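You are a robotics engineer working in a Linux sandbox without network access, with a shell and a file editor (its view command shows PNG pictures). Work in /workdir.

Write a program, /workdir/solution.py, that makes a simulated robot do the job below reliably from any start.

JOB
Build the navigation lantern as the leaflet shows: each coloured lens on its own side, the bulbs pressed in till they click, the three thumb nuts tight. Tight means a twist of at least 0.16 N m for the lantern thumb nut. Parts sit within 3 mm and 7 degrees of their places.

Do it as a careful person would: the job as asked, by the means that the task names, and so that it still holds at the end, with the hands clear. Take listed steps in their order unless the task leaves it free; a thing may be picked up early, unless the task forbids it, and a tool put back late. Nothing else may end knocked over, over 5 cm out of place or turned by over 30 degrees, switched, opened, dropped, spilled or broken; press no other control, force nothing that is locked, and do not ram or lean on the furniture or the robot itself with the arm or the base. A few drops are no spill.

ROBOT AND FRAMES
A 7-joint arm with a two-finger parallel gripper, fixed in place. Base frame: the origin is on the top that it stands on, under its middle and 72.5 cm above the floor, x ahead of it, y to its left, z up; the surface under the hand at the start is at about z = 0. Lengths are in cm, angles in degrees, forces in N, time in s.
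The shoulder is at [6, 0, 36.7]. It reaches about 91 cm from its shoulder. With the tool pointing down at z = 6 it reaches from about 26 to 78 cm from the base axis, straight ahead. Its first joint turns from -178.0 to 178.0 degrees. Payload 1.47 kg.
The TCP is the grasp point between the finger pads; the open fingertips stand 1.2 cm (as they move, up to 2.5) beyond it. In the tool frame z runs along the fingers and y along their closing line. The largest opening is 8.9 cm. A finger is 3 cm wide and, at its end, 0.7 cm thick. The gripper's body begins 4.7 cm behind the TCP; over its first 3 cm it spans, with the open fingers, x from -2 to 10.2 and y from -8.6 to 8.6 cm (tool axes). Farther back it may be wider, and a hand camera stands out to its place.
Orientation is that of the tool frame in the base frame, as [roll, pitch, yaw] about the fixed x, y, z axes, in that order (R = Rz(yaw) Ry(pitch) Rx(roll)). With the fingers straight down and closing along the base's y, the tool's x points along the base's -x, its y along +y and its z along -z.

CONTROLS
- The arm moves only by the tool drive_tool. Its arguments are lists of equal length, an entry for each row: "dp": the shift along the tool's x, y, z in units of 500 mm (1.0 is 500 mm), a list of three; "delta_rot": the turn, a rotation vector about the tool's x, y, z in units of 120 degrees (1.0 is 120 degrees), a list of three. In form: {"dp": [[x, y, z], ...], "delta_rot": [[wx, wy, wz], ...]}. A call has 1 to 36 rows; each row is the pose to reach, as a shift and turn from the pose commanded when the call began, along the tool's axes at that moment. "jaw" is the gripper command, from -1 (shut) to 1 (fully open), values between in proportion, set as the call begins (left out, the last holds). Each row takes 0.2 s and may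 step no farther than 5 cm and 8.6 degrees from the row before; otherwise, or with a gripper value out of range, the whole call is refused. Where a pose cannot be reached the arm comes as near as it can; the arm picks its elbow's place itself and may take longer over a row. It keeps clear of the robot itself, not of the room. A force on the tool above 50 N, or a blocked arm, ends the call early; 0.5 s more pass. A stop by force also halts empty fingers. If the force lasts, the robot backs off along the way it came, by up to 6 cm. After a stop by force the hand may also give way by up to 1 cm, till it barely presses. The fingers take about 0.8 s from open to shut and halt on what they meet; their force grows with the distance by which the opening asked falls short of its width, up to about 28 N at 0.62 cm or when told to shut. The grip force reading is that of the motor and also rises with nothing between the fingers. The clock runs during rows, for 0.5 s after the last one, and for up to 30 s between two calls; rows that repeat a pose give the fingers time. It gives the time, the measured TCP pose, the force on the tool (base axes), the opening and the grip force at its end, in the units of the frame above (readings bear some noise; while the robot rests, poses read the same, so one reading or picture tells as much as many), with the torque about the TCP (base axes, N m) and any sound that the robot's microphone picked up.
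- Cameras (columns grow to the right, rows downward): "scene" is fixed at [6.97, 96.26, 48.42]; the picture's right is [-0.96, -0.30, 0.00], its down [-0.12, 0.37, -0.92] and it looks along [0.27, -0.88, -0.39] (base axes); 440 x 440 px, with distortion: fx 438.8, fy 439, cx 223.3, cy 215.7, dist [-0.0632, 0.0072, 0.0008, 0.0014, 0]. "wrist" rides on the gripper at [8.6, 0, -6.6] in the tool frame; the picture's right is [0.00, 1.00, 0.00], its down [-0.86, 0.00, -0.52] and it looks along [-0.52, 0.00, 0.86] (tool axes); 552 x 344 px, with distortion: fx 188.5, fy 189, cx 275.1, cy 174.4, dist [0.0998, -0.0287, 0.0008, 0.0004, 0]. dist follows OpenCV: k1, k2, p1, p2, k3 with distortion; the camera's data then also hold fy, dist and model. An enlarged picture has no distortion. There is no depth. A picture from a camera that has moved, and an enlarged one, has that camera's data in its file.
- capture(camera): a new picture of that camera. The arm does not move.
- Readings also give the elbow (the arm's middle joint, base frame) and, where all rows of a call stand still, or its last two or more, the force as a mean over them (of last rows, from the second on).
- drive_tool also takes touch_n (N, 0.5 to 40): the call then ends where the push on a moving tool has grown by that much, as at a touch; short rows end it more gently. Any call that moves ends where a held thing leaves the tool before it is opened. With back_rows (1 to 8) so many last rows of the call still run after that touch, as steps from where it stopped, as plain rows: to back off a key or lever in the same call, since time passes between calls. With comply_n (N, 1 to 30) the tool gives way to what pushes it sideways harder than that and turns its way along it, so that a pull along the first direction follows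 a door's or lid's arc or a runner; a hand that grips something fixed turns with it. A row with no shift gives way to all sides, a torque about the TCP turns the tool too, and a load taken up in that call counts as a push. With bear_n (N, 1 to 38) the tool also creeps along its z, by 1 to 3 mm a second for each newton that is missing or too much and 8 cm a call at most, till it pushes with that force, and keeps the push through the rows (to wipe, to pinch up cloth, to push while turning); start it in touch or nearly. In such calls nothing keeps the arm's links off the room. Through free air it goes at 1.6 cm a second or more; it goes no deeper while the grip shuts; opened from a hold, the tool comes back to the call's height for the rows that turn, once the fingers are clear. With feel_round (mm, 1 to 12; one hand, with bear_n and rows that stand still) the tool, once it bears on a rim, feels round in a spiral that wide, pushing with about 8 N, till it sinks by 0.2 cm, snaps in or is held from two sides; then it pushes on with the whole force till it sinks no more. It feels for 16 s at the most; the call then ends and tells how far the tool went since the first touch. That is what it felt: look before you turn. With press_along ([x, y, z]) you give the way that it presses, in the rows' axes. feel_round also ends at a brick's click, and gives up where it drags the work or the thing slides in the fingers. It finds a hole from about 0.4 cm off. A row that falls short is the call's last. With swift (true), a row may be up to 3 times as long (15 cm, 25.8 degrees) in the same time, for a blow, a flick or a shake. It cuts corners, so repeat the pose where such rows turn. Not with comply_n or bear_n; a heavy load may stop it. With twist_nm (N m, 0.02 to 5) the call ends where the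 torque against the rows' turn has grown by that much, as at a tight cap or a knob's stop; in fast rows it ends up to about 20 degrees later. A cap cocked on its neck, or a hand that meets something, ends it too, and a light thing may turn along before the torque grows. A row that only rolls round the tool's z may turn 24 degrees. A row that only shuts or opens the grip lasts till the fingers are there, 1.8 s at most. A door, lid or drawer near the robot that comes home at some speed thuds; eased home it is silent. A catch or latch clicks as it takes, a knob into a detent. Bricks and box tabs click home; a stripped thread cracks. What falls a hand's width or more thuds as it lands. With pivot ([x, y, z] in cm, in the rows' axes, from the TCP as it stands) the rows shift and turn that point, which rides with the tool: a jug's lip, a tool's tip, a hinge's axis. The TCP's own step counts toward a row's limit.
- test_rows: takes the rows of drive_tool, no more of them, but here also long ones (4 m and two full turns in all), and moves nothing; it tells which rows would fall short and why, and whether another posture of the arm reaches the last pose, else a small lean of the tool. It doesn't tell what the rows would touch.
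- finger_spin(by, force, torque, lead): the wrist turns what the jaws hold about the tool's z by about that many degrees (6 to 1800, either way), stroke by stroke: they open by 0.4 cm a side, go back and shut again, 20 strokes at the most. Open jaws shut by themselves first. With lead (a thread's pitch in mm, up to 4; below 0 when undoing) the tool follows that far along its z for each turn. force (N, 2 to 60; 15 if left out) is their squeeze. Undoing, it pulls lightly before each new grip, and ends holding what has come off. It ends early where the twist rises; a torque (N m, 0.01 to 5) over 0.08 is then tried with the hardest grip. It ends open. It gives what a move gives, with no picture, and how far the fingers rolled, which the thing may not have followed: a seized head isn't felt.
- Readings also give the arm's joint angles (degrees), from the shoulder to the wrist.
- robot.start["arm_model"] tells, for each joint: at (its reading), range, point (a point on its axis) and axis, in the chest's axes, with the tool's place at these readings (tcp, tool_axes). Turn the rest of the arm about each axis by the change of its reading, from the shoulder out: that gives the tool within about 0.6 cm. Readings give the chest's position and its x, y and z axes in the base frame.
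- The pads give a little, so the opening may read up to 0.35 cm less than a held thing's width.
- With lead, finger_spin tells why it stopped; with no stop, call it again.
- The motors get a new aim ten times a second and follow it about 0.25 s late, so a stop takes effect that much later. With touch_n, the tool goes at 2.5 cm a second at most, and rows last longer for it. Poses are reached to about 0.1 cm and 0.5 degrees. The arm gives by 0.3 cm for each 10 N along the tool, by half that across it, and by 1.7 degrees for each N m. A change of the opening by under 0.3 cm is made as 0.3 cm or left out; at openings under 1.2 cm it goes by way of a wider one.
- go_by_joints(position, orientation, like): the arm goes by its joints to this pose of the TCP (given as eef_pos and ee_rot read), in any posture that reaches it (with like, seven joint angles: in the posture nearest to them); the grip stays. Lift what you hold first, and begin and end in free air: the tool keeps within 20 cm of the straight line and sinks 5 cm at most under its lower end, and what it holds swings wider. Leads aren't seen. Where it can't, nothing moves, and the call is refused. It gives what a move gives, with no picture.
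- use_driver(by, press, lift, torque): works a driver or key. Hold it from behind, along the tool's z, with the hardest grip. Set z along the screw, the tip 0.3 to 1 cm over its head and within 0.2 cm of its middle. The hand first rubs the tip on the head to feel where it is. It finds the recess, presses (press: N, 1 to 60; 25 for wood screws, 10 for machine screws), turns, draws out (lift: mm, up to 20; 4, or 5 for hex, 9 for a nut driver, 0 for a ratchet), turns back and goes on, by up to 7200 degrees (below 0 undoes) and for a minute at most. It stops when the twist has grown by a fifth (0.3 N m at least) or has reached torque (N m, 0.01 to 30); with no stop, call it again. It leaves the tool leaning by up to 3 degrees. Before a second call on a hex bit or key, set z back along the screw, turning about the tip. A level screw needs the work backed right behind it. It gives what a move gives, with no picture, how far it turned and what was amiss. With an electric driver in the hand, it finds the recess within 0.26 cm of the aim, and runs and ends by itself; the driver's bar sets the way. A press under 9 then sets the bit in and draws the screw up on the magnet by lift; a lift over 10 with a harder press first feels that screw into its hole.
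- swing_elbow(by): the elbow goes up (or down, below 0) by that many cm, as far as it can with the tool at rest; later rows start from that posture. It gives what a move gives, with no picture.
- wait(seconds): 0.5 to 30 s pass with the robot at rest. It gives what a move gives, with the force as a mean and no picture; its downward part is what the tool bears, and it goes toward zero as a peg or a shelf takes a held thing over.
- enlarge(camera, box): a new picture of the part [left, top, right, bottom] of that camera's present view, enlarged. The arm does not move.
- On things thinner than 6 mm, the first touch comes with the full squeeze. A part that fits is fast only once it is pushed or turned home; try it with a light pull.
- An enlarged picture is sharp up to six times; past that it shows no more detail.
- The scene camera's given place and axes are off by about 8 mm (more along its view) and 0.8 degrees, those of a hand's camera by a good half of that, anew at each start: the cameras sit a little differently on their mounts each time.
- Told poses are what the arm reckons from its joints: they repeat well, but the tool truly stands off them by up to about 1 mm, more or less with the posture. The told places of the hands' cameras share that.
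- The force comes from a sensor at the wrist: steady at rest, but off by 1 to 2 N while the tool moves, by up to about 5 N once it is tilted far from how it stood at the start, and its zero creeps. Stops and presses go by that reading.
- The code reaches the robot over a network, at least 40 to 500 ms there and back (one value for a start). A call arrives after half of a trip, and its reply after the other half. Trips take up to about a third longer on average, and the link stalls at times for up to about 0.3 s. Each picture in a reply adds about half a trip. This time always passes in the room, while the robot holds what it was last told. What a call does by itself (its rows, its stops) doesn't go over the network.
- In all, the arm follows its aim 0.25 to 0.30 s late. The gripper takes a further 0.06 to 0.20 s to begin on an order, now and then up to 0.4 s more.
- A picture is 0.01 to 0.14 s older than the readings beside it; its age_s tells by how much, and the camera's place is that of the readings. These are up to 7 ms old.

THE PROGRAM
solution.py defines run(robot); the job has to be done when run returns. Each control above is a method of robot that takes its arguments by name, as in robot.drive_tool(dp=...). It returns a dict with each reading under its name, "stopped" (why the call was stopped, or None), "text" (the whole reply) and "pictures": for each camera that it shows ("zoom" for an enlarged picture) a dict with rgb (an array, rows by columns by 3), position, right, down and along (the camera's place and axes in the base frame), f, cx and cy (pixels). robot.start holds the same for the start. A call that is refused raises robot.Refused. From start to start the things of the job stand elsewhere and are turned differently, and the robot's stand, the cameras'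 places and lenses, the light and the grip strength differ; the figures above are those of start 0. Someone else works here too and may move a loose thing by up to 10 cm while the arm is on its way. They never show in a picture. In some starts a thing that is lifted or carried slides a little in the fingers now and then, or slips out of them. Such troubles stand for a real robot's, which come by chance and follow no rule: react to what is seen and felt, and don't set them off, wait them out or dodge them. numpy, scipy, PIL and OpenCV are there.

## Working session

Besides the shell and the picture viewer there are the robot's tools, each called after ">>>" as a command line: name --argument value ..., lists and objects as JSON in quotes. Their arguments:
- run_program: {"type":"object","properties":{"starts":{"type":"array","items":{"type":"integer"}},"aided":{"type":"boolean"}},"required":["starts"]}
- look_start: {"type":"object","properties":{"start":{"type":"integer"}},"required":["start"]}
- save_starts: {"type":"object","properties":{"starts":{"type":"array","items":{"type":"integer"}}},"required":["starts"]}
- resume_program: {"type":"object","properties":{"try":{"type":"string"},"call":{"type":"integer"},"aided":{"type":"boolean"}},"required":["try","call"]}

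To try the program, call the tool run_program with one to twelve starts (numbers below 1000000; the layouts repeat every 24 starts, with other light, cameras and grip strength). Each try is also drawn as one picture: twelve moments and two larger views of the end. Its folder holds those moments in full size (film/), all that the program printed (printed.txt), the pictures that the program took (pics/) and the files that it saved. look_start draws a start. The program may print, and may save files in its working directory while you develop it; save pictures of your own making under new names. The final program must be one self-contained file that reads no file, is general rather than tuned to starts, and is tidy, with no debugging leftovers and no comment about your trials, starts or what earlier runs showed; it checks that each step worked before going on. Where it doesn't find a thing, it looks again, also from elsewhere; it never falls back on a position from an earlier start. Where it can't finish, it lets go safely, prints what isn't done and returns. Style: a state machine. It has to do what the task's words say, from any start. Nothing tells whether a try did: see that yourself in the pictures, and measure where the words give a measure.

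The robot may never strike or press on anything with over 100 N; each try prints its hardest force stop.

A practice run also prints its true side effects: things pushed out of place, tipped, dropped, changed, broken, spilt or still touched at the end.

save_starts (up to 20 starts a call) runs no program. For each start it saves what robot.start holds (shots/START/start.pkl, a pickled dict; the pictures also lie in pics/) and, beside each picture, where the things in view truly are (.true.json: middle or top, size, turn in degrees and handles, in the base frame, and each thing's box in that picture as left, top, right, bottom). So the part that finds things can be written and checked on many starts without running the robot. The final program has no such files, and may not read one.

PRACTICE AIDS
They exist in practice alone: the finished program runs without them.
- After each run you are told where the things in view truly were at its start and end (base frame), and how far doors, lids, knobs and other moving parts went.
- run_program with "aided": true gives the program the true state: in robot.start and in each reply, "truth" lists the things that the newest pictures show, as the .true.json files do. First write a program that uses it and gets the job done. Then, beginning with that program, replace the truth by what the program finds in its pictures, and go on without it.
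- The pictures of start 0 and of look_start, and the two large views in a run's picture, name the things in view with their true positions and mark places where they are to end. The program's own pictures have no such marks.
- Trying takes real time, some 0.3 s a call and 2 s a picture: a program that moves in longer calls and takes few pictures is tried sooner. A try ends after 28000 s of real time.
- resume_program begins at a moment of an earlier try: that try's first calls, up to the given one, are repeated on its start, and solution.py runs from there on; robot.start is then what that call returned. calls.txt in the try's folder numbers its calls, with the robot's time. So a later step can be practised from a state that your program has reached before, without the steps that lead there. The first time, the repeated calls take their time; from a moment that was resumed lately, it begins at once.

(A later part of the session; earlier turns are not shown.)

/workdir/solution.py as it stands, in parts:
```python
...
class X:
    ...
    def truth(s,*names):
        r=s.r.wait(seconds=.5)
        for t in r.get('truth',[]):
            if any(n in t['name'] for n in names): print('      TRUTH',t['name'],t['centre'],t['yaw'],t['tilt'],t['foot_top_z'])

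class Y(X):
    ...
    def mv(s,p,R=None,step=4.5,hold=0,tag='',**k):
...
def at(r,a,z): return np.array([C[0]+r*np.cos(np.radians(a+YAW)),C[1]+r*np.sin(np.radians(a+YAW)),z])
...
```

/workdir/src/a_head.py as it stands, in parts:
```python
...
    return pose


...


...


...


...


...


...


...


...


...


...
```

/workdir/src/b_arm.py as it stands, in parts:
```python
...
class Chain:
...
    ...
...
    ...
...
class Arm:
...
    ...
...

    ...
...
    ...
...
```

View /workdir/pics/v.png

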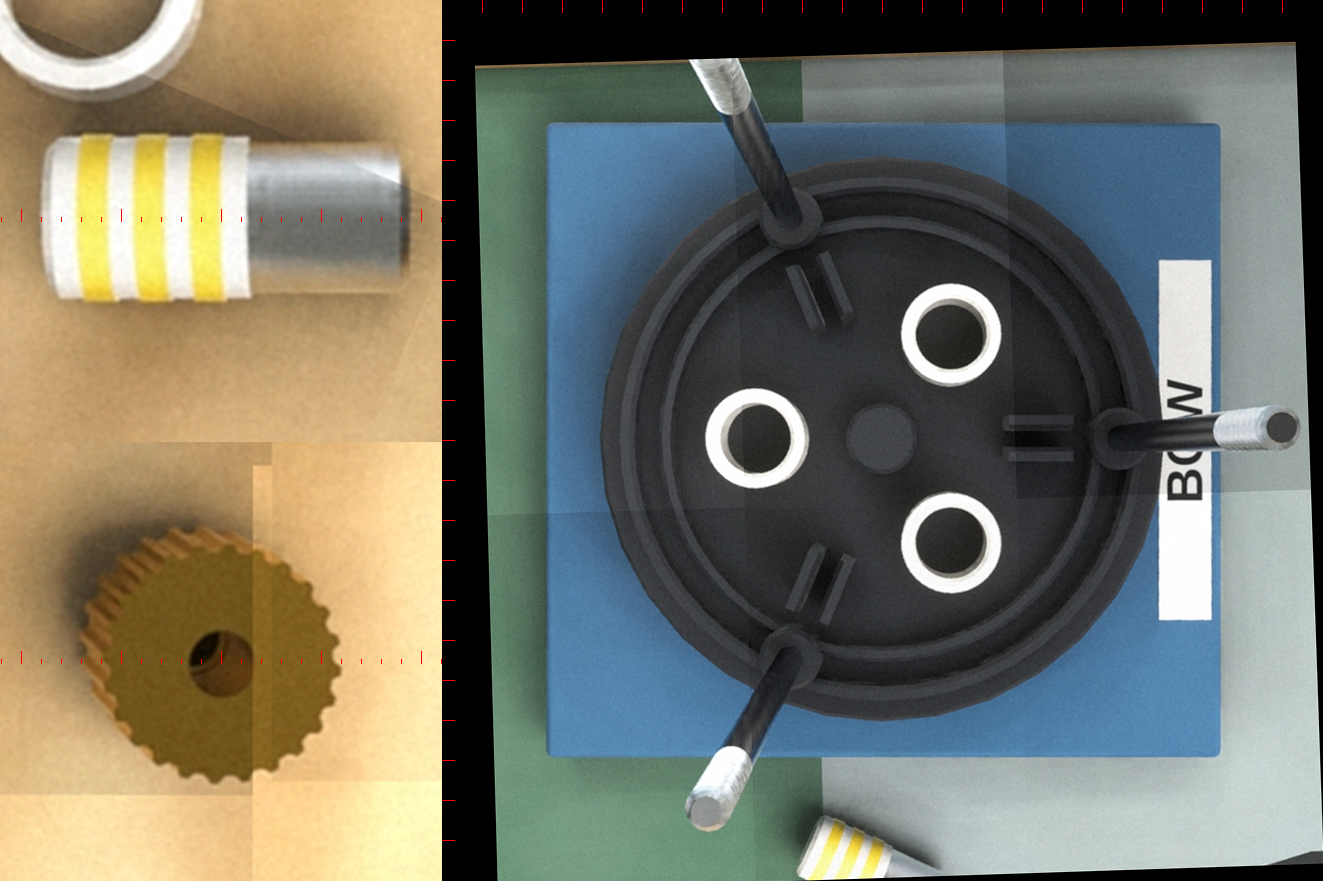

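```bash
cd /workdir/src; cat > c_shapes.py <<'E'


# --------------------------------------------------------------------------------------------------------- shapes

# A tint weighs the logarithms of red, green and blue so that it is higher on a thing than beside it. Its steps
# depend neither on the exposure nor on the colour cast.
WHITE, DARK, RED, GREEN = (0, 0, 1), (-0.3, -0.4, -0.3), (0.6, -0.6, 0), (-0.6, 0.6, 0)
BRASS, YELLOW, BLUE, SLATE, WOOD = (0.3, 0.4, -1), (0, 1, -1), (-1, 0, 1), (-1, -2, 2), (1, 0, -1)
ANY = (0, 0, 0)

BOARD_TOP, PLATE_TOP, FLOOR_TOP, SOCKET_TOP = 0.9, 1.2, 3.4, 4.6
DECK_SEAT, DECK_TOP, TOP_SEAT, NUT_SEAT, ROD_TOP = 7.9, 8.4, 12.9, 13.4, 15.0
ROD_RADIUS, SOCKET_RADIUS, SCREEN_RADIUS, THREAD_PITCH = 5.4, 2.8, 2.76, 0.1
RODS = (0.0, 112.5, -112.5)
PORT, STERN, STARBOARD = 56.25, 180.0, -56.25
HOLDERS = [(-11.0, y) for y in (-7.5, 0.5, 8.5)]
CUPS = [(-5.03, y) for y in (-8.5, -2.5, 3.5, 9.5)]


def spread(a, b, spacing):
    return np.linspace(a, b, max(2, math.ceil(abs(b - a) / spacing) + 1))


def block(xs, ys, zs, spacing=0.4):
    """Points on the faces of a box."""
    grid = np.stack(np.meshgrid(*[spread(*span, spacing) for span in (xs, ys, zs)], indexing='ij'), -1)
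    outside = np.ones(grid.shape[:3], bool)
    outside[1:-1, 1:-1, 1:-1] = False
    return grid[outside]


def tube(inner, outer, low, high, half=180.0, at=(0, 0), spacing=0.4):
    """Points on the faces of a tube, or of its sector within half degrees of the x axis."""
    rings = [polar(r, spread(-half, half, math.degrees(spacing / max(r, 0.2))), z)
             for r in spread(inner, outer, spacing) for z in spread(low, high, spacing)
             if r in (inner, outer) or z in (low, high)]
    return np.concatenate(rings) + [at[0], at[1], 0]


def edge(points, face, side, tint, marking):
    """Rows that describe an edge: point, the normals of the two faces that meet there, tint, and a flag.

    A marking shows whenever its first face is in view; any other edge shows only as part of the outline.
    """
    return np.hstack([points, *[np.broadcast_to(v, points.shape) for v in (face, side, tint)],
                      np.full((len(points), 1), float(marking))])


def around(radius, half=180.0):
    count = int(np.clip(radius * half / 8, 24, 60))
    return (np.arange(count) + 0.5) / count * 2 * half - half


def rim(radius, z, tint, face=1, side=1, marking=False, half=180.0, at=(0, 0)):
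    """A round edge between a flat face (1 up, -1 down) and a curved one (1 outward, -1 inward)."""
    angles = around(radius, half)
    return edge(polar(radius, angles, z) + [at[0], at[1], 0], face * UP, side * polar(1, angles), tint, marking)


def flank(radius, heights, tint, half=180.0, at=(0, 0)):
    """The lines along a cylinder, two of which are its outline from any side."""
    angles = np.arange(-half + 5, half, 10)
    return np.concatenate([edge(polar(radius, angles, z) + [at[0], at[1], 0], polar(1, angles - 5),
                                polar(1, angles + 5), tint, False) for z in heights])


def band(radius, z, side, tint):
    """The border of a stripe round a cylinder."""
    angles = around(radius)
    return edge(polar(radius, angles, z), polar(1, angles), side * UP, tint, True)


def straight(a, b, face, side, tint, marking=False, count=12):
    return edge(np.linspace(a, b, count + 2)[1:-1], face, side, tint, marking)


def rectangle(xs, ys, z, tint, face=1, marking=False, counts=(12, 12)):
    """The four edges of a level face."""
    return np.concatenate(
        [straight((xs[0], y, z), (xs[1], y, z), face * UP, (0, s, 0), tint, marking, counts[0])
         for y, s in zip(ys, (-1, 1))] +
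        [straight((x, ys[0], z), (x, ys[1], z), face * UP, (s, 0, 0), tint, marking, counts[1])
         for x, s in zip(xs, (-1, 1))])


def ring_face(inner, outer, z, tint, face=1, half=180.0, at=(0, 0)):
    return np.concatenate([rim(outer, z, tint, face, 1, True, half, at), rim(inner, z, tint, face, -1, True, half, at)])


class Shape:
    """A kind of thing: points on its surface, and its edges. Its own z is up, and zero at its foot."""

    def __init__(self, name, solids, edges, slab=None):
        self.name = name
        self.cloud = np.concatenate(solids)
        self.edges = np.concatenate(edges)
        self.slab = slab
        self.middle = (self.cloud.min(0) + self.cloud.max(0)) / 2
        self.radius = norm(self.cloud - self.middle, axis=1).max()


def sector_lens(name, half, tint):
    edges = []
    for z, face in ((4.5, 1), (0.0, -1)):
        edges.append(ring_face(5.2, 5.6, z, tint, face, half - 1))
        edges += [straight(polar(5.2, s * half, z), polar(5.6, s * half, z), face * UP, polar(1, s * (half + 90)),
                           tint, True, 4) for s in (-1, 1)]
    return Shape(name, [tube(5.2, 5.6, 0, 4.5, half)], edges)


def disc(name, tint, solids, edges):
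    holes = [rim(0.36, 0.5, ANY, 1, -1, True, at=polar(ROD_RADIUS, angle)) for angle in RODS]
    return Shape(name, [tube(0, 6.6, 0, 0.5)] + solids, [rim(6.6, 0.5, tint), rim(6.6, 0, tint, -1)] + holes + edges)


def board(name, rails, solids, edges):
    border = block((-14, 14), (-13, 13), (BOARD_TOP, BOARD_TOP))
    return Shape(name, [border[(abs(border[:, :2]) > [13.9, 12.9]).any(1)]] + solids +
                 [block((x - 0.2, x + 0.2), (-0.2, 11.8), (1.2, 1.6)) for x in rails],
                 [rectangle((-14, 14), (-13, 13), z, WOOD, face, counts=(24, 24))
                  for z, face in ((BOARD_TOP, 1), (0, -1))] + edges, slab=(14, 13, BOARD_TOP))


def lantern_base():
    sockets = [polar(SOCKET_RADIUS, angle) for angle in (PORT, STERN, STARBOARD)]
    rods = [polar(ROD_RADIUS, angle) for angle in RODS]
    border = block((-8.5, 8.5), (-8, 8), (PLATE_TOP, PLATE_TOP))
    solids = [border[(abs(border[:, :2]) > [8.4, 7.9]).any(1)], tube(0, 6.5, 3.0, FLOOR_TOP, spacing=0.5),
              tube(6.4, 6.5, 1.6, 3.0), tube(4.85, 5.95, 3.9, 4.0), tube(0, 0.8, 4.1, 4.2)]
    solids += [tube(0.8, 1.13, 3.8, SOCKET_TOP, at=at) for at in sockets]
    solids += [tube(0.3, 0.3, 4.0, ROD_TOP, at=at, spacing=0.3) for at in rods]
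    solids += [apply(spin(angle), block((2.85, 4.25), (-0.5, 0.5), (4.2, 5.0))) for angle in RODS]
    edges = [ring_face(0.775, 1.125, SOCKET_TOP, WHITE, at=at) for at in sockets]
    edges += [rectangle((7.03, 8.35), (-4.55, 4.55), PLATE_TOP, (0.6, 0, 0), marking=True, counts=(4, 16)),
              rectangle((-8.5, 8.5), (-8, 8), PLATE_TOP - 0.05, BLUE, counts=(16, 16)),
              rectangle((-8.5, 8.5), (-8, 8), 0.05, BLUE, -1, counts=(16, 16))]
    return Shape('lantern base', solids, edges, slab=(8.5, 8, PLATE_TOP))


BASE = lantern_base()
LENS_BOARD = board('lens board', (3.0, 9.0), [], [])
PARTS_BOARD = board(
    'parts board', (3.85, 9.85),
    [tube(0.81, 1.17, 1.3, 1.7, at=at) for at in CUPS] +
    [block((x + s * 0.3, x + s * 0.68), (y - 1.2, y + 1.2), (1.3, 2.2)) for x, y in HOLDERS for s in (-1, 1)],
    [ring_face(0.81, 1.17, 1.7, WHITE, at=at) for at in CUPS])
LEAFLET = Shape('leaflet', [apply(pitch(30), block((0, 0.3), (-21, 21), (0, 30), 0.8))],
                [straight((0, -21, 0), (0, 21, 0), UP, (-1, 0, 0), ANY, True)])
BULB = Shape(
    'bulb', [tube(0, 0.7, 0, 1.6), tube(0, 0.8, 1.6, 3.6)],
    [band(0.81, z + s * 0.15, s, YELLOW) for z in (2.05, 2.6, 3.15) for s in (-1, 1)] +
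    [flank(0.81, (2.0, 2.1, 2.55, 2.65, 3.1, 3.2), ANY), flank(0.8, (1.75, 2.33, 2.88, 3.42), WHITE),
     flank(0.7, (0.25, 0.6, 0.95, 1.3), ANY), band(0.8, 1.6, -1, ANY), rim(0.78, 3.56, WHITE), rim(0.68, 0.02, ANY, -1)])
SCREEN = Shape(
    'light screen', [block((-1.85, 1.85), (-0.15, 0.15), (0, 4.3))],
    [rectangle((-1.85, 1.85), (-0.15, 0.15), 4.3, BLUE, marking=True, counts=(16, 4))] +
    [straight((1.85 * s, 0.15 * t, 1.5), (1.85 * s, 0.15 * t, 4.3), (s, 0, 0), (0, t, 0), ANY, count=8)
     for s in (-1, 1) for t in (-1, 1)])
RED_LENS = sector_lens('red port lens', 47.25, RED)
GREEN_LENS = sector_lens('green starboard lens', 47.25, GREEN)
WHITE_LENS = sector_lens('white stern lens', 58.5, WHITE)
DECK = disc('middle deck', DARK, [tube(2.9, 3.15, 0.8, 0.9), tube(0.8, 1.13, 0.9, 1.9)],
            [ring_face(0.775, 1.125, 1.9, WHITE)])
ROUND_LENS = Shape('round anchor lens', [tube(2.38, 2.8, 0, 4.5)],
                   [ring_face(2.38, 2.8, 4.5, WHITE), ring_face(2.38, 2.8, 0, WHITE, -1), rim(2.8, 0, WHITE, -1),
                    flank(2.8, spread(0.9, 3.6, 0.3), WHITE)])
TOP = disc('lantern top', SLATE, [tube(0, 1.2, 0.9, 2.5)], [rim(1.17, 2.47, ANY), flank(1.2, (1.0, 1.5, 2.0), ANY)])
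NUT = Shape('thumb nut', [tube(0.33, 1.2, 0, 1.5)],
            [rim(1.16, 1.5, BRASS), rim(1.16, 0, BRASS, -1), flank(1.19, spread(0.2, 1.3, 0.2), BRASS),
             rim(0.33, 1.5, ANY, 1, -1, True), rim(0.33, 0, ANY, -1, -1, True)])
E
cat > d_world.py <<'E'


# ---------------------------------------------------------------------------------------------------------- world

class Thing:
    def __init__(self, shape, pose):
        self.shape, self.pose = shape, pose

    @property
    def middle(self):
        return apply(self.pose, self.shape.middle)

    @property
    def cloud(self):
        return apply(self.pose, self.shape.cloud)

    @property
    def tilt(self):
        return angle_between(self.pose[:3, 2], UP)


STAND = np.concatenate([block((9, 13.2), (-12.7, 12.7), (6, 10), 0.6), block((-8, 9), (-12.7, 12.7), (6, 10), 1.0),
                        tube(6.5, 6.5, 10, 40, at=(6, 0), spacing=1.2)])


class Obstacles:
    """The things, and the robot's stand, as something to keep clear of and to look past."""

    def __init__(self, things):
        self.slabs = [(inv(thing.pose), thing.shape.slab) for thing in things if thing.shape.slab]
        self.cloud = np.concatenate([STAND] + [thing.cloud for thing in things])
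        self.tree = cKDTree(self.cloud)

    def floor(self, points):
        """The height of the table, board or plate under the points."""
        height = np.zeros(points.shape[:-1])
        for to_slab, (length, width, top) in self.slabs:
            height[(abs(apply(to_slab, points)[..., :2]) < [length, width]).all(-1)] = top
        return height

    def distance(self, points, limit=5.0):
        """How far each point is from everything, up to the limit."""
        return np.minimum(np.minimum(self.tree.query(points, distance_upper_bound=limit)[0], limit),
                          points[..., 2] - self.floor(points))

    def hand_room(self, pose, narrow, wide, limit=3.0):
        """The hand's clearance beyond its margins, up to the limit."""
        low, high, margin = hand_boxes(narrow, wide)
        corners = apply(pose, np.where(CORNERS, high[:, None], low[:, None]))
        room = ((corners[..., 2] - self.floor(corners)).min(1) - margin).min()
        if room < 0:
            return room
        points = apply(inv(pose), self.cloud)
        points = points[((points > low.min(0) - limit) & (points < high.max(0) + limit)).all(1)]
        if len(points):
            outside = np.maximum(low[:, None] - points, points - high[:, None])
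            room = min(room, (norm(np.maximum(outside, 0), axis=2).min(1) - margin).min())
        return min(room, limit)

    def link_room(self, chain, joints):
        """The clearance of the forearm and the wrist."""
        points = chain.forward(np.atleast_2d(joints))[1]
        elbow, wrist = points[:, 3], points[:, 5]
        return self.distance(np.concatenate([wrist + k * (elbow - wrist) for k in (0, 0.15, 0.3, 0.5)]), 10).min() - 6

    def hides(self, points, eye):
        """Which of the points cannot be seen from the eye."""
        rays = points[:, None] + unit(eye - points)[:, None] * np.arange(0.7, 18, 0.4)[:, None]
        return np.isfinite(self.tree.query(rays, distance_upper_bound=0.32)[0]).any(1)


CORNERS = np.array(list(itertools.product((False, True), repeat=3)))
E
cat > e_camera.py <<'E'


# --------------------------------------------------------------------------------------------------------- camera

class Camera:
    """The wrist camera: its told place on the tool, and the correction to that which calibration finds."""

    def __init__(self, robot, arm):
        self.robot, self.arm = robot, arm
        first = robot.start['pictures']['wrist']
        self.f, self.centre = first['f'], np.array([first['cx'], first['cy']])
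        self.size = np.array(first['rgb'].shape[1::-1])
        self.mount = inv(arm.pose) @ told_pose(first)
        self.correction = np.eye(4)

    def shoot(self, point, radius):
        """An enlarged picture of what lies within the radius of the point."""
        x, y, depth = apply(inv(self.arm.pose @ self.mount @ self.correction), point)
        depth = max(depth, 3.0)
        middle = np.clip(self.centre + self.f * np.array([x, y]) / depth, 40, self.size - 40)
        half = max(self.f * radius / depth * (1 + (x * x + y * y) / depth ** 2), 40)
        box = np.concatenate([np.maximum(middle - half, 0), np.minimum(middle + half, self.size)])
        shot = self.robot.enlarge(camera='wrist', box=[int(v) for v in box])['pictures']['zoom']
        return Picture(shot, self, self.arm.pose, self.arm.opening)


def told_pose(shot):
    return rigid(shot['position'], turn_of(np.column_stack([shot['right'], shot['down'], shot['along']])))


class Picture:
    """An enlarged picture, as the logarithm of its colours."""

    def __init__(self, shot, camera, tool, opening):
        self.log = np.log(shot['rgb'].astype(np.float32) + 12)
        self.f, self.centre = shot['f'], np.array([shot['cx'], shot['cy']])
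        self.size = np.array(self.log.shape[1::-1])
        self.told, self.camera, self.tool, self.opening = told_pose(shot), camera, tool, opening

    @property
    def pose(self):
        return self.told @ self.camera.correction

    @property
    def eye(self):
        return self.pose[:3, 3]

    def project(self, points, pose=None):
        """The pixels and depths of the points."""
        seen = apply(inv(self.pose if pose is None else pose), points)
        depth = np.maximum(seen[..., 2], 1.0)
        return self.centre + self.f * seen[..., :2] / depth[..., None], depth

    def sample(self, pixels):
        return cv2.remap(self.log, pixels.astype(np.float32), None, cv2.INTER_LINEAR, borderMode=cv2.BORDER_REPLICATE)

    def shows(self, points, border=4):
        """Which of the points are in the picture and not behind a finger."""
        pixels, depth = self.project(points)
        inside = ((pixels > border) & (pixels < self.size - border)).all(-1) & (depth > 1)
        low, high, _ = hand_boxes(self.opening + 0.15, self.opening + 0.3)
        eye = apply(inv(self.tool), self.eye)
        rays = apply(inv(self.tool), points)[..., None, :] - eye + 1e-9
        a, b = (low[:12] - eye) / rays, (high[:12] - eye) / rays
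        enter, leave = np.minimum(a, b).max(-1), np.maximum(a, b).min(-1)
        return inside & ~((enter < leave) & (enter < 1) & (leave > 0)).any(-1)
E
cat > g_motion.py <<'E'


# --------------------------------------------------------------------------------------------------------- motion

Held = namedtuple('Held', 'thing pose')


class Mover:
    """Moves the hand through free air, clear of the known things."""

    def __init__(self, arm, camera, things):
        self.arm, self.chain, self.camera, self.things = arm, arm.chain, camera, things
        self.held = None

    def obstacles(self, *left_out):
        left_out += (self.held.thing,) if self.held else ()
        return Obstacles([thing for thing in self.things if thing not in left_out])

    def room(self, obstacles, pose, joints):
        """The clearance of the arm, the hand and what it holds."""
        room = min(obstacles.hand_room(pose, self.arm.opening, self.arm.opening),
                   obstacles.link_room(self.chain, joints))
        if self.held and room > 0:
            room = min(room, obstacles.distance(apply(pose @ self.held.pose, self.held.thing.shape.cloud[::3])).min())
        return room

    def raised(self, pose, height, seed=None):
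        """The nearest pose in easy reach that is at least so high, and its joints."""
        outward = unit((pose[:3, 3] - 20 * pose[:3, 2] - self.chain.shoulder) * [1, 1, 0])
        rise = max(0.0, height - pose[2, 3]) * UP
        poses = [rigid(rise + k * outward) @ pose for k in (0, 1.5, 3, 5, 8, 12, -2, -5, -10)]
        joints, strain = self.chain.postures(poses, seed)
        best = np.argmin(strain + 0.25 * np.arange(len(poses)))
        return (poses[best], joints[best]) if np.isfinite(strain[best]) else (None, None)

    def sweep(self, a, b):
        """Poses and joints along the straight way between two postures."""
        ends = self.chain.forward(np.linspace(a, b, 13))[0]
        steps = np.array([gap(*pair) for pair in zip(ends, ends[1:])]).max(0) * 12
        joints = np.linspace(a, b, math.ceil(max(steps[0] / 4.4, steps[1] / 7.2)) + 2)[1:]
        return list(self.chain.forward(joints)[0]), joints

    def travel(self, goal, joints=None):
        """Goes to a pose in free air, by the lowest way that is clear."""
        obstacles = self.obstacles()
        joints = self.chain.postures(goal)[0][0] if joints is None else joints
        seed = self.chain.postures(self.arm.aim)[0][0]
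        seed[6] += 360 * round((self.arm.joints[6] - seed[6]) / 360)
        needed = min(1.5, self.room(obstacles, self.arm.aim, seed) - 0.1, self.room(obstacles, goal, joints) - 0.1)
        for height in (0, 22, 26, 31, 37, 44):
            stops = [seed, self.raised(self.arm.aim, height, seed)[1], self.raised(goal, height, joints)[1], joints]
            if height == 0:
                stops = [seed, joints]
            if any(stop is None for stop in stops):
                continue
            legs = [self.sweep(a, b) for a, b in zip(stops, stops[1:]) if abs(a - b).max() > 0.5]
            if all(self.room(obstacles, *at) > needed for leg in legs for at in zip(*leg)):
                break
        else:
            raise Setback('no clear way for the arm')
        path = [pose for poses, _ in legs for pose in poses][:-1] + [goal]
        arrived = self.arm.drive(path)
        if not arrived and 'out of reach' not in self.arm.text:
            raise Setback('the arm was stopped on its way')
        if not (self.arm.settle(goal, joints) or arrived):
            raise Setback('the arm could not follow its way')

    def look_from(self, point, distance=28.0, slant=15.0, unlike=(), ignoring=()):
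        """Takes the camera to where it sees the point, about so far from the vertical and not as from unlike."""
        options = []
        for heading, lean, reach in itertools.product(range(0, 360, 15), (-25, -10, 0, 10, 20, 35, 50), (1, 1.25)):
            turn = spin(heading) @ DOWN @ pitch(lean)
            toward = apply(turn, (math.sin(math.radians(20)), 0, -math.cos(math.radians(20))))
            if all(angle_between(toward, eye - point) > 30 for eye in unlike):
                eye = point + reach * distance * toward
                options.append((rigid(eye - apply(turn, self.camera.mount[:3, 3])) @ turn,
                                abs(angle_between(toward, UP) - slant) / 25 + 3 * (reach - 1), eye))
        joints, strain = self.chain.postures([pose for pose, _, _ in options])
        cost = strain + [c for _, c, _ in options] + abs(joints - self.arm.joints).max(1) / 100
        obstacles, screens = self.obstacles(), self.obstacles(*ignoring)
        spots = point + 0.8 * np.vstack([np.eye(3), -np.eye(3)[:2]])
        best = None
        for i in np.argsort(cost)[:120]:
            if not np.isfinite(cost[i]) or (best and best[0] < cost[i]):
                break
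            if self.room(obstacles, options[i][0], joints[i]) > 2:
                total = cost[i] + 4 * screens.hides(spots, options[i][2]).mean()
                best = min(best, (total, i)) if best else (total, i)
        if best is None:
            raise Setback('no place to look from')
        self.travel(options[best[1]][0], joints[best[1]])
E
cat > /workdir/dev/collect.py <<'E'

import pickle, time
NAMES={'lantern base':BASE,'lens board':LENS_BOARD,'bulb board':PARTS_BOARD,'lantern bulb':BULB,'light screen':SCREEN,'red port lens':RED_LENS,'green starboard lens':GREEN_LENS,'white stern lens':WHITE_LENS,'middle deck':DECK,'round anchor lens':ROUND_LENS,'lantern top':TOP,'lantern thumb nut':NUT,'leaflet':LEAFLET}
def run(robot):
    t0=time.time()
    arm=Arm(robot); cam=Camera(robot,arm); things=[]; mv=Mover(arm,cam,things); data=[]; truth=[]
    def note(r):
        for t in r.get('truth',[]):
            old=[o for o in truth if o['name']==t['name'] and norm(np.subtract(o['centre'],t['centre']))<1.2]
            if old: old[0].update(t)
            else: truth.append(dict(t))
    orig=robot.enlarge
    class R:
        def enlarge(s,**k):
            r=orig(**k); note(r); data.append(dict(tag=tag,shot=r['pictures']['zoom'],tool=arm.pose,opening=arm.opening)); return r
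    cam.robot=R(); note(robot.start)
    arm.drive([rigid((0,0,42-arm.pose[2,3]))@arm.pose])
    for az in (0,-55,55):
        g=rigid(np.array([6,0,0])+polar(30,az,47))@spin(az)@DOWN@pitch(28)
        q=arm.chain.postures(g)[0][0]; assert arm.settle(g,q)
        tag='high'; cam.shoot(apply(g@cam.mount,(0,0,40)),100)
    find=lambda n:[t for t in truth if t['name']==n]
    b=find('lantern base')[0]; B=np.array(b['centre'][:2]+[0]); things.append(Thing(BASE,rigid(B)@spin(b['yaw']-90)))
    for t in find('leaflet'): things.append(Thing(LEAFLET,rigid(t['centre'][:2]+[0])@spin(t['yaw']+90)@shift(-8)))
    print('leaflet',find('leaflet'))
    eyes=[]
    for slant,d in ((0,34),(25,27),(25,27),(25,27),(10,27)):
        try: mv.look_from(B+[0,0,4],d,slant,eyes,things[:1])
        except Setback as e: print(e); continue
        tag='base'; eyes.append(cam.shoot(B+[0,0,3],11.5).eye); tag='rings'; cam.shoot(B+[0,0,4.6],5)
    for n in ('bulb board','lens board'):
        for t in find(n)[:1]:
            c=np.array(t['centre']); eyes=[]
            for slant in (0,25):
                mv.look_from(c,38,slant,eyes); tag=n; eyes.append(cam.shoot(c,24).eye)
                tag=n+' tile'
                for dx,dy in itertools.product((-11,11),repeat=2): cam.shoot(c+[dx,dy,1],13)
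    parts=[t for t in truth if t['name'] in NAMES and NAMES[t['name']].radius<8]
    for t in sorted(parts,key=lambda t:t['centre'][1]):
        if t['name']=='light screen' and t is not find('light screen')[0]: continue
        c=np.array(t['centre']); eyes=[]
        for slant in (15,30):
            try: mv.look_from(c,27,slant,eyes)
            except Setback as e: print(t['name'],e); continue
            tag=(t['name'],t['centre']); eyes.append(cam.shoot(c,NAMES[t['name']].radius+2).eye)
    for d in data: d['shot']['rgb']=cv2.imencode('.png',d['shot']['rgb'])[1]
    pickle.dump((data,truth,cam.mount),open('data.pkl','wb'))
    print(len(data),'pictures',len(truth),'things',round(time.time()-t0),'s')
E
cd /workdir; cat src/a_head.py src/b_arm.py src/c_shapes.py src/d_world.py src/e_camera.py src/g_motion.py dev/collect.py > solution.py; python3 - <<'E'
import time; t=time.time()
exec(open('/workdir/solution.py').read()); print(time.time()-t)
for s in NAMES.values(): print(s.name,len(s.cloud),len(s.edges),s.middle.round(2),round(s.radius,1))
st=pickle.load(open('/workdir/shots/0/start.pkl','rb')); ch=Chain(st)
for az in (0,-55,55):
    g=rigid(np.array([6,0,0])+polar(30,az,47))@spin(az)@DOWN@pitch(28); t=time.time(); print(ch.postures(g),time.time()-t)
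print(ch.low,ch.high,len(STAND))
E
```

```text
0.8293285369873047
lantern base 5579 315 [0.  0.  8.1] 13.6
lens board 976 192 [0.   0.   1.25] 19.1
parts board 1520 392 [0.   0.   1.55] 19.1
bulb 229 720 [-0.01  0.    1.8 ] 2.0
light screen 264 72 [0.   0.   2.15] 2.8
red port lens 624 140 [4.56 0.   2.25] 4.7
green starboard lens 624 140 [4.56 0.   2.25] 4.7
white stern lens 754 170 [4.16 0.   2.25] 5.4
middle deck 2366 241 [0.   0.   0.95] 6.7
round anchor lens 1176 682 [0.   0.   2.25] 3.6
lantern top 2207 326 [0.   0.   1.25] 6.7
thumb nut 189 352 [-0.01  0.    0.75] 1.4
leaflet 4212 12 [ 7.63  0.   12.92] 25.8
(array([[-5.83697160e-02, -5.85862794e+01,  0.00000000e+00,
         1.46863075e+02,  2.30806145e-02,  6.37291158e+01,
        -5.81279918e-02]]), array([inf])) 0.003842592239379883
(array([[-5.49645204e+01, -5.85782072e+01,  0.00000000e+00,
         1.46860271e+02, -2.60496696e-02,  6.37238522e+01,
         4.64885350e-02]]), array([inf])) 0.0032944679260253906
(array([[ 5.48959744e+01, -5.86520364e+01,  0.00000000e+00,
         1.46885839e+02,  4.69614973e-02,  6.37720595e+01,
        -1.08976652e-01]]), array([inf])) 0.0032501220703125
[-169.  -54. -169.   12. -169.  -89. -171.] [169. 103. 169. 182. 169. 172. 171.] 4406
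```

```bash
cd /workdir && ls && wc -l src/*.py dev/*.py && cat src/a_head.py src/b_arm.py
```

```text
dev
pics
runs
shots
solution.py
src
start0
tl.py
   95 src/a_head.py
  154 src/b_arm.py
  170 src/c_shapes.py
   72 src/d_world.py
   66 src/e_camera.py
   91 src/g_motion.py
   44 dev/ba0.py
   39 dev/ba1.py
   47 dev/chain.py
   48 dev/collect.py
   36 dev/exp.py
   24 dev/exp2.py
   30 dev/geo1.py
   22 dev/grid.py
   19 dev/kin0.py
   50 dev/mot.py
    7 dev/pk.py
    9 dev/sheet.py
   20 dev/vis0.py
 1043 total
"""Builds the navigation lantern as its leaflet shows.

The wrist camera is calibrated on the lantern's base, and every thing is found by fitting the edges of its known
shape to pictures. A state machine then takes the leaflet's steps in order: find a part, plan a grasp (setting the
part down to grasp it anew where need be), pick it, check it in the fingers, seat it by touch and check it again.

Lengths are in cm and angles in degrees. A pose is a 4 x 4 matrix.
"""
import itertools
import math
from collections import Counter, namedtuple

import cv2
import numpy as np
from numpy.linalg import inv, norm
from scipy.ndimage import gaussian_filter1d
from scipy.spatial import cKDTree
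from scipy.spatial.transform import Rotation


class Setback(Exception):
    """A step did not work and may be tried again."""


class Stuck(Exception):
    """The job cannot be finished."""


# ---------------------------------------------------------------------------------------------------------- poses

def rigid(position=(0, 0, 0), turn=(0, 0, 0)):
    """The pose of a position and a rotation vector."""
    pose = np.eye(4)
    pose[:3, :3] = cv2.Rodrigues(np.radians(np.array(turn, float)))[0]
    pose[:3, 3] = position
    return pose


def shift(x=0.0, y=0.0, z=0.0):
    return rigid((x, y, z))


def roll(angle):
    return rigid(turn=(angle, 0, 0))


def pitch(angle):
    return rigid(turn=(0, angle, 0))


def spin(angle):
    return rigid(turn=(0, 0, angle))


def apply(pose, points):
    return np.asarray(points, float) @ pose[:3, :3].T + pose[:3, 3]


def unit(vectors):
    return vectors / (norm(vectors, axis=-1, keepdims=True) + 1e-12)


def polar(radius, angle, z=0.0):
    radius, angle, z = np.broadcast_arrays(radius, np.radians(angle), z)
    return np.stack([radius * np.cos(angle), radius * np.sin(angle), z], -1)


def bearing(vector):
    return math.degrees(math.atan2(vector[1], vector[0]))


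def angle_between(a, b):
    return np.degrees(np.arccos(np.clip(np.sum(unit(a) * unit(b), -1), -1, 1)))


def turn_of(pose):
    return Rotation.from_matrix(pose[:3, :3]).as_rotvec(degrees=True)


def gap(a, b):
    """The distance and the angle between two poses."""
    step = inv(a) @ b
    return norm(step[:3, 3]), norm(turn_of(step))


def line(a, b, step, turn=7.5):
    """Evenly spaced poses after a, up to and including b."""
    distance, angle = gap(a, b)
    count = max(1, math.ceil(distance / step - 1e-6), math.ceil(angle / turn))
    way = inv(a) @ b
    return [a @ rigid(way[:3, 3] * k / count, turn_of(way) * k / count) for k in range(1, count + 1)]


UP = np.array([0.0, 0.0, 1.0])
DOWN = roll(180)


# ------------------------------------------------------------------------------------------------------------ arm

FULL_OPENING = 8.89


def tip_reach(opening):
    """How far the fingertips, which swing on links, stand beyond the TCP."""
    return math.sqrt(5.5 ** 2 - (opening / 2 - 0.9) ** 2) - 3.0


def hand_boxes(narrow, wide):
    """The hand in the tool frame, its fingers anywhere between two openings: low corners, high corners, margins."""
    near, far = sorted([tip_reach(narrow), tip_reach(wide)])
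    inner, outer = narrow / 2, wide / 2
    finger = [(1.5, inner, outer + 0.75, near - 1.3, far, 0.1),
              (1.5, inner, outer + 1.3, near - 4.1, far - 1.3, 0.15),
              (1.5, inner, outer + 2.0, near - 5.4, far - 3.8, 0.3),
              (0.8, inner + 1, min(outer + 3.6, 8.6), -6.0, far - 4.8, 0.3),
              (0.8, inner + 1, min(outer + 5.2, 8.6), -7.5, far - 5.8, 0.3)]
    boxes = [(-x, y0, z0, x, y1, z1, margin) for x, a, b, z0, z1, margin in finger for y0, y1 in ((a, b), (-b, -a))]
    boxes += [(-2.4, -5.3, -8.3, 2.4, 5.3, -4.7, 0.3),
              (-3.75, -5.3, -15.3, 3.75, 5.3, -8.3, 0.4),
              (-5.7, -1.8, -12.0, -3.4, 1.8, -8.2, 0.5),
              (7.2, -1.5, -10.2, 11.0, 1.5, -6.3, 0.6),
              (3.5, -1.5, -13.0, 8.2, 1.5, -9.0, 0.5),
              (-4.6, -4.6, -30.0, 4.6, 4.6, -15.3, 1.0)]
    boxes = np.array(boxes)
    return boxes[:, :3], boxes[:, 3:6], boxes[:, 6]


class Chain:
    """The arm's kinematics, for many postures at once."""

    def __init__(self, start):
        model, chest = start['arm_model'], np.array(start['chest position'])
        self.at = np.array(model['at'])
        self.axes = unit(np.array(model['axis']))
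        self.points = np.array(model['point']) + chest
        self.shoulder = self.points[0]
        self.tool = rigid(np.array(model['tcp']) + chest, turn_of(np.array(model['tool_axes']).T))
        self.low, self.high = np.array(model['range']).T + [[6, 62, 6, 15, 6, 6, 4], [-6, -15, -6, 1, -6, -6, -4]]

    def forward(self, joints):
        """The tool's poses, and a point on each joint's axis with its direction."""
        link = np.tile(np.eye(4), (len(joints), 1, 1))
        points, axes = [], []
        for point, axis, angle in zip(self.points, self.axes, np.radians(joints - self.at).T):
            points.append(link[:, :3, :3] @ point + link[:, :3, 3])
            axes.append(link[:, :3, :3] @ axis)
            cross, angle = np.cross(np.eye(3), axis), angle[:, None, None]
            link[:, :3, :3] = link[:, :3, :3] @ (np.eye(3) + np.sin(angle) * cross + (1 - np.cos(angle)) * cross @ cross)
            link[:, :3, 3] = points[-1] - link[:, :3, :3] @ point
        return link @ self.tool, np.stack(points, 1), np.stack(axes, 1)

    def postures(self, poses, seed=None):
        """Elbow-up joint angles for the poses, and for each the strain: infinite where it is out of reach."""
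        poses = np.reshape(poses, (-1, 4, 4))
        joints = self.first_guess(poses) if seed is None else np.tile(seed, (len(poses), 1))
        for _ in range(20):
            at, points, axes = self.forward(joints)
            twist = Rotation.from_matrix(poses[:, :3, :3] @ at[:, :3, :3].transpose(0, 2, 1)).as_rotvec()
            error = np.concatenate([poses[:, :3, 3] - at[:, :3, 3], 20 * twist], 1)
            if abs(error).max() < 0.01:
                break
            slope = np.concatenate([np.cross(axes, at[:, None, :3, 3] - points), 20 * axes], 2)
            slope[:, 2] = 0
            step = np.degrees(slope @ np.linalg.solve(slope.transpose(0, 2, 1) @ slope + np.eye(6), error[..., None]))
            joints = joints + step[..., 0] * np.minimum(1, 25 / (abs(step).max(1) + 1e-9))
        if seed is None:
            joints[:, 6] = (joints[:, 6] + 180) % 360 - 180
        room = np.minimum(joints - self.low, self.high - joints)
        strain = np.clip(1 - room / [20, 15, 20, 6, 20, 20, 25], 0, 1).sum(1) + abs(joints[:, 6]) / 400
        return joints, np.where((room.min(1) > 0) & (norm(error, axis=1) < 0.1), strain, np.inf)

    def first_guess(self, poses):
        wrist = poses[:, :3, 3] - 20 * poses[:, :3, 2] - self.shoulder
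        stretch = np.clip((norm(wrist[:, :2], axis=1) - 20) / 50, 0, 1)
        joints = np.zeros((len(poses), 7))
        joints[:, 0] = np.degrees(np.arctan2(wrist[:, 1], wrist[:, 0]))
        joints[:, 1], joints[:, 3] = 70 * stretch ** 2 - 10, 170 - 110 * stretch
        joints[:, 5] = 180 - joints[:, 1] - joints[:, 3]
        turn = self.forward(joints)[0][:, :3, :3].transpose(0, 2, 1) @ poses[:, :3, :3]
        joints[:, 6] = np.degrees(np.arctan2(turn[:, 1, 0] - turn[:, 0, 1], turn[:, 0, 0] + turn[:, 1, 1]))
        return joints


class Arm:
    """Drives the robot, and keeps its newest readings and the pose last commanded (the aim)."""

    def __init__(self, robot):
        self.robot = robot
        self.chain = Chain(robot.start)
        self.read(robot.start)
        self.aim = self.pose

    def read(self, reply):
        self.pose = rigid(reply['eef_pos'], Rotation.from_euler('xyz', reply['ee_rot'], True).as_rotvec(True))
        self.joints = np.array(reply['joint angles'])
        self.opening = reply['opening']
        self.force = np.array(reply.get('mean force', reply['ft_force']))
        self.text = reply['text']
        return reply

    def rows(self, poses, **options):
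        steps = [inv(self.aim) @ pose for pose in poses]
        return self.read(self.robot.drive_tool(dp=[list(step[:3, 3] / 50) for step in steps],
                                               delta_rot=[list(turn_of(step) / 120) for step in steps], **options))

    def drive(self, waypoints, step=4.6, **options):
        """Goes through the waypoints in straight lines; False if it ended early."""
        poses = [pose for a, b in zip([self.aim] + waypoints, waypoints) for pose in line(a, b, step)]
        for first in range(0, len(poses), 20):
            part = poses[first:first + 20]
            reply = self.rows(part, **options)
            if reply['stopped'] or 'stopped in row' in self.text or 'out of reach' in self.text:
                self.halt_on([self.aim] + part)
                return False
            self.aim = part[-1]
            if 'snap' in self.text and gap(self.aim, self.pose)[0] > 0.2:
                self.halt_on(part)
                return False
        return True

    def halt_on(self, poses):
        """After an early end the aim lies on the path, beside the tool."""
        path = [pose for a, b in zip(poses, poses[1:] + poses[-1:]) for pose in [a] + line(a, b, 0.03)]
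        nearest = min(path, key=lambda pose: norm(pose[:3, 3] - self.pose[:3, 3]))
        distance, angle = gap(nearest, self.pose)
        self.aim = nearest if distance < 0.25 and angle < 1.5 else self.pose

    def settle(self, pose, joints):
        """Takes a pose by the joints, which makes the aim exact and undoes any drift of the elbow."""
        try:
            self.read(self.robot.go_by_joints(
                position=list(pose[:3, 3]), like=list(joints),
                orientation=list(Rotation.from_matrix(pose[:3, :3]).as_euler('xyz', True))))
        except self.robot.Refused:
            return False
        self.aim = pose if gap(pose, self.pose)[0] < 0.3 else self.pose
        return True

    def jaw(self, opening):
        self.rows([self.aim], jaw=float(np.clip(2 * opening / FULL_OPENING - 1, -1, 1)))

    def rest(self):
        self.read(self.robot.wait(seconds=0.5))

    def screw(self, angle, torque):
        """Turns the nut between the fingers clockwise: how far they rolled, and whether it took the torque."""
        reply = self.read(self.robot.finger_spin(by=float(angle), torque=torque, lead=THREAD_PITCH * 10))
        self.aim = self.pose
        return reply['fingers rolled'], 'rose to the torque' in self.text
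```

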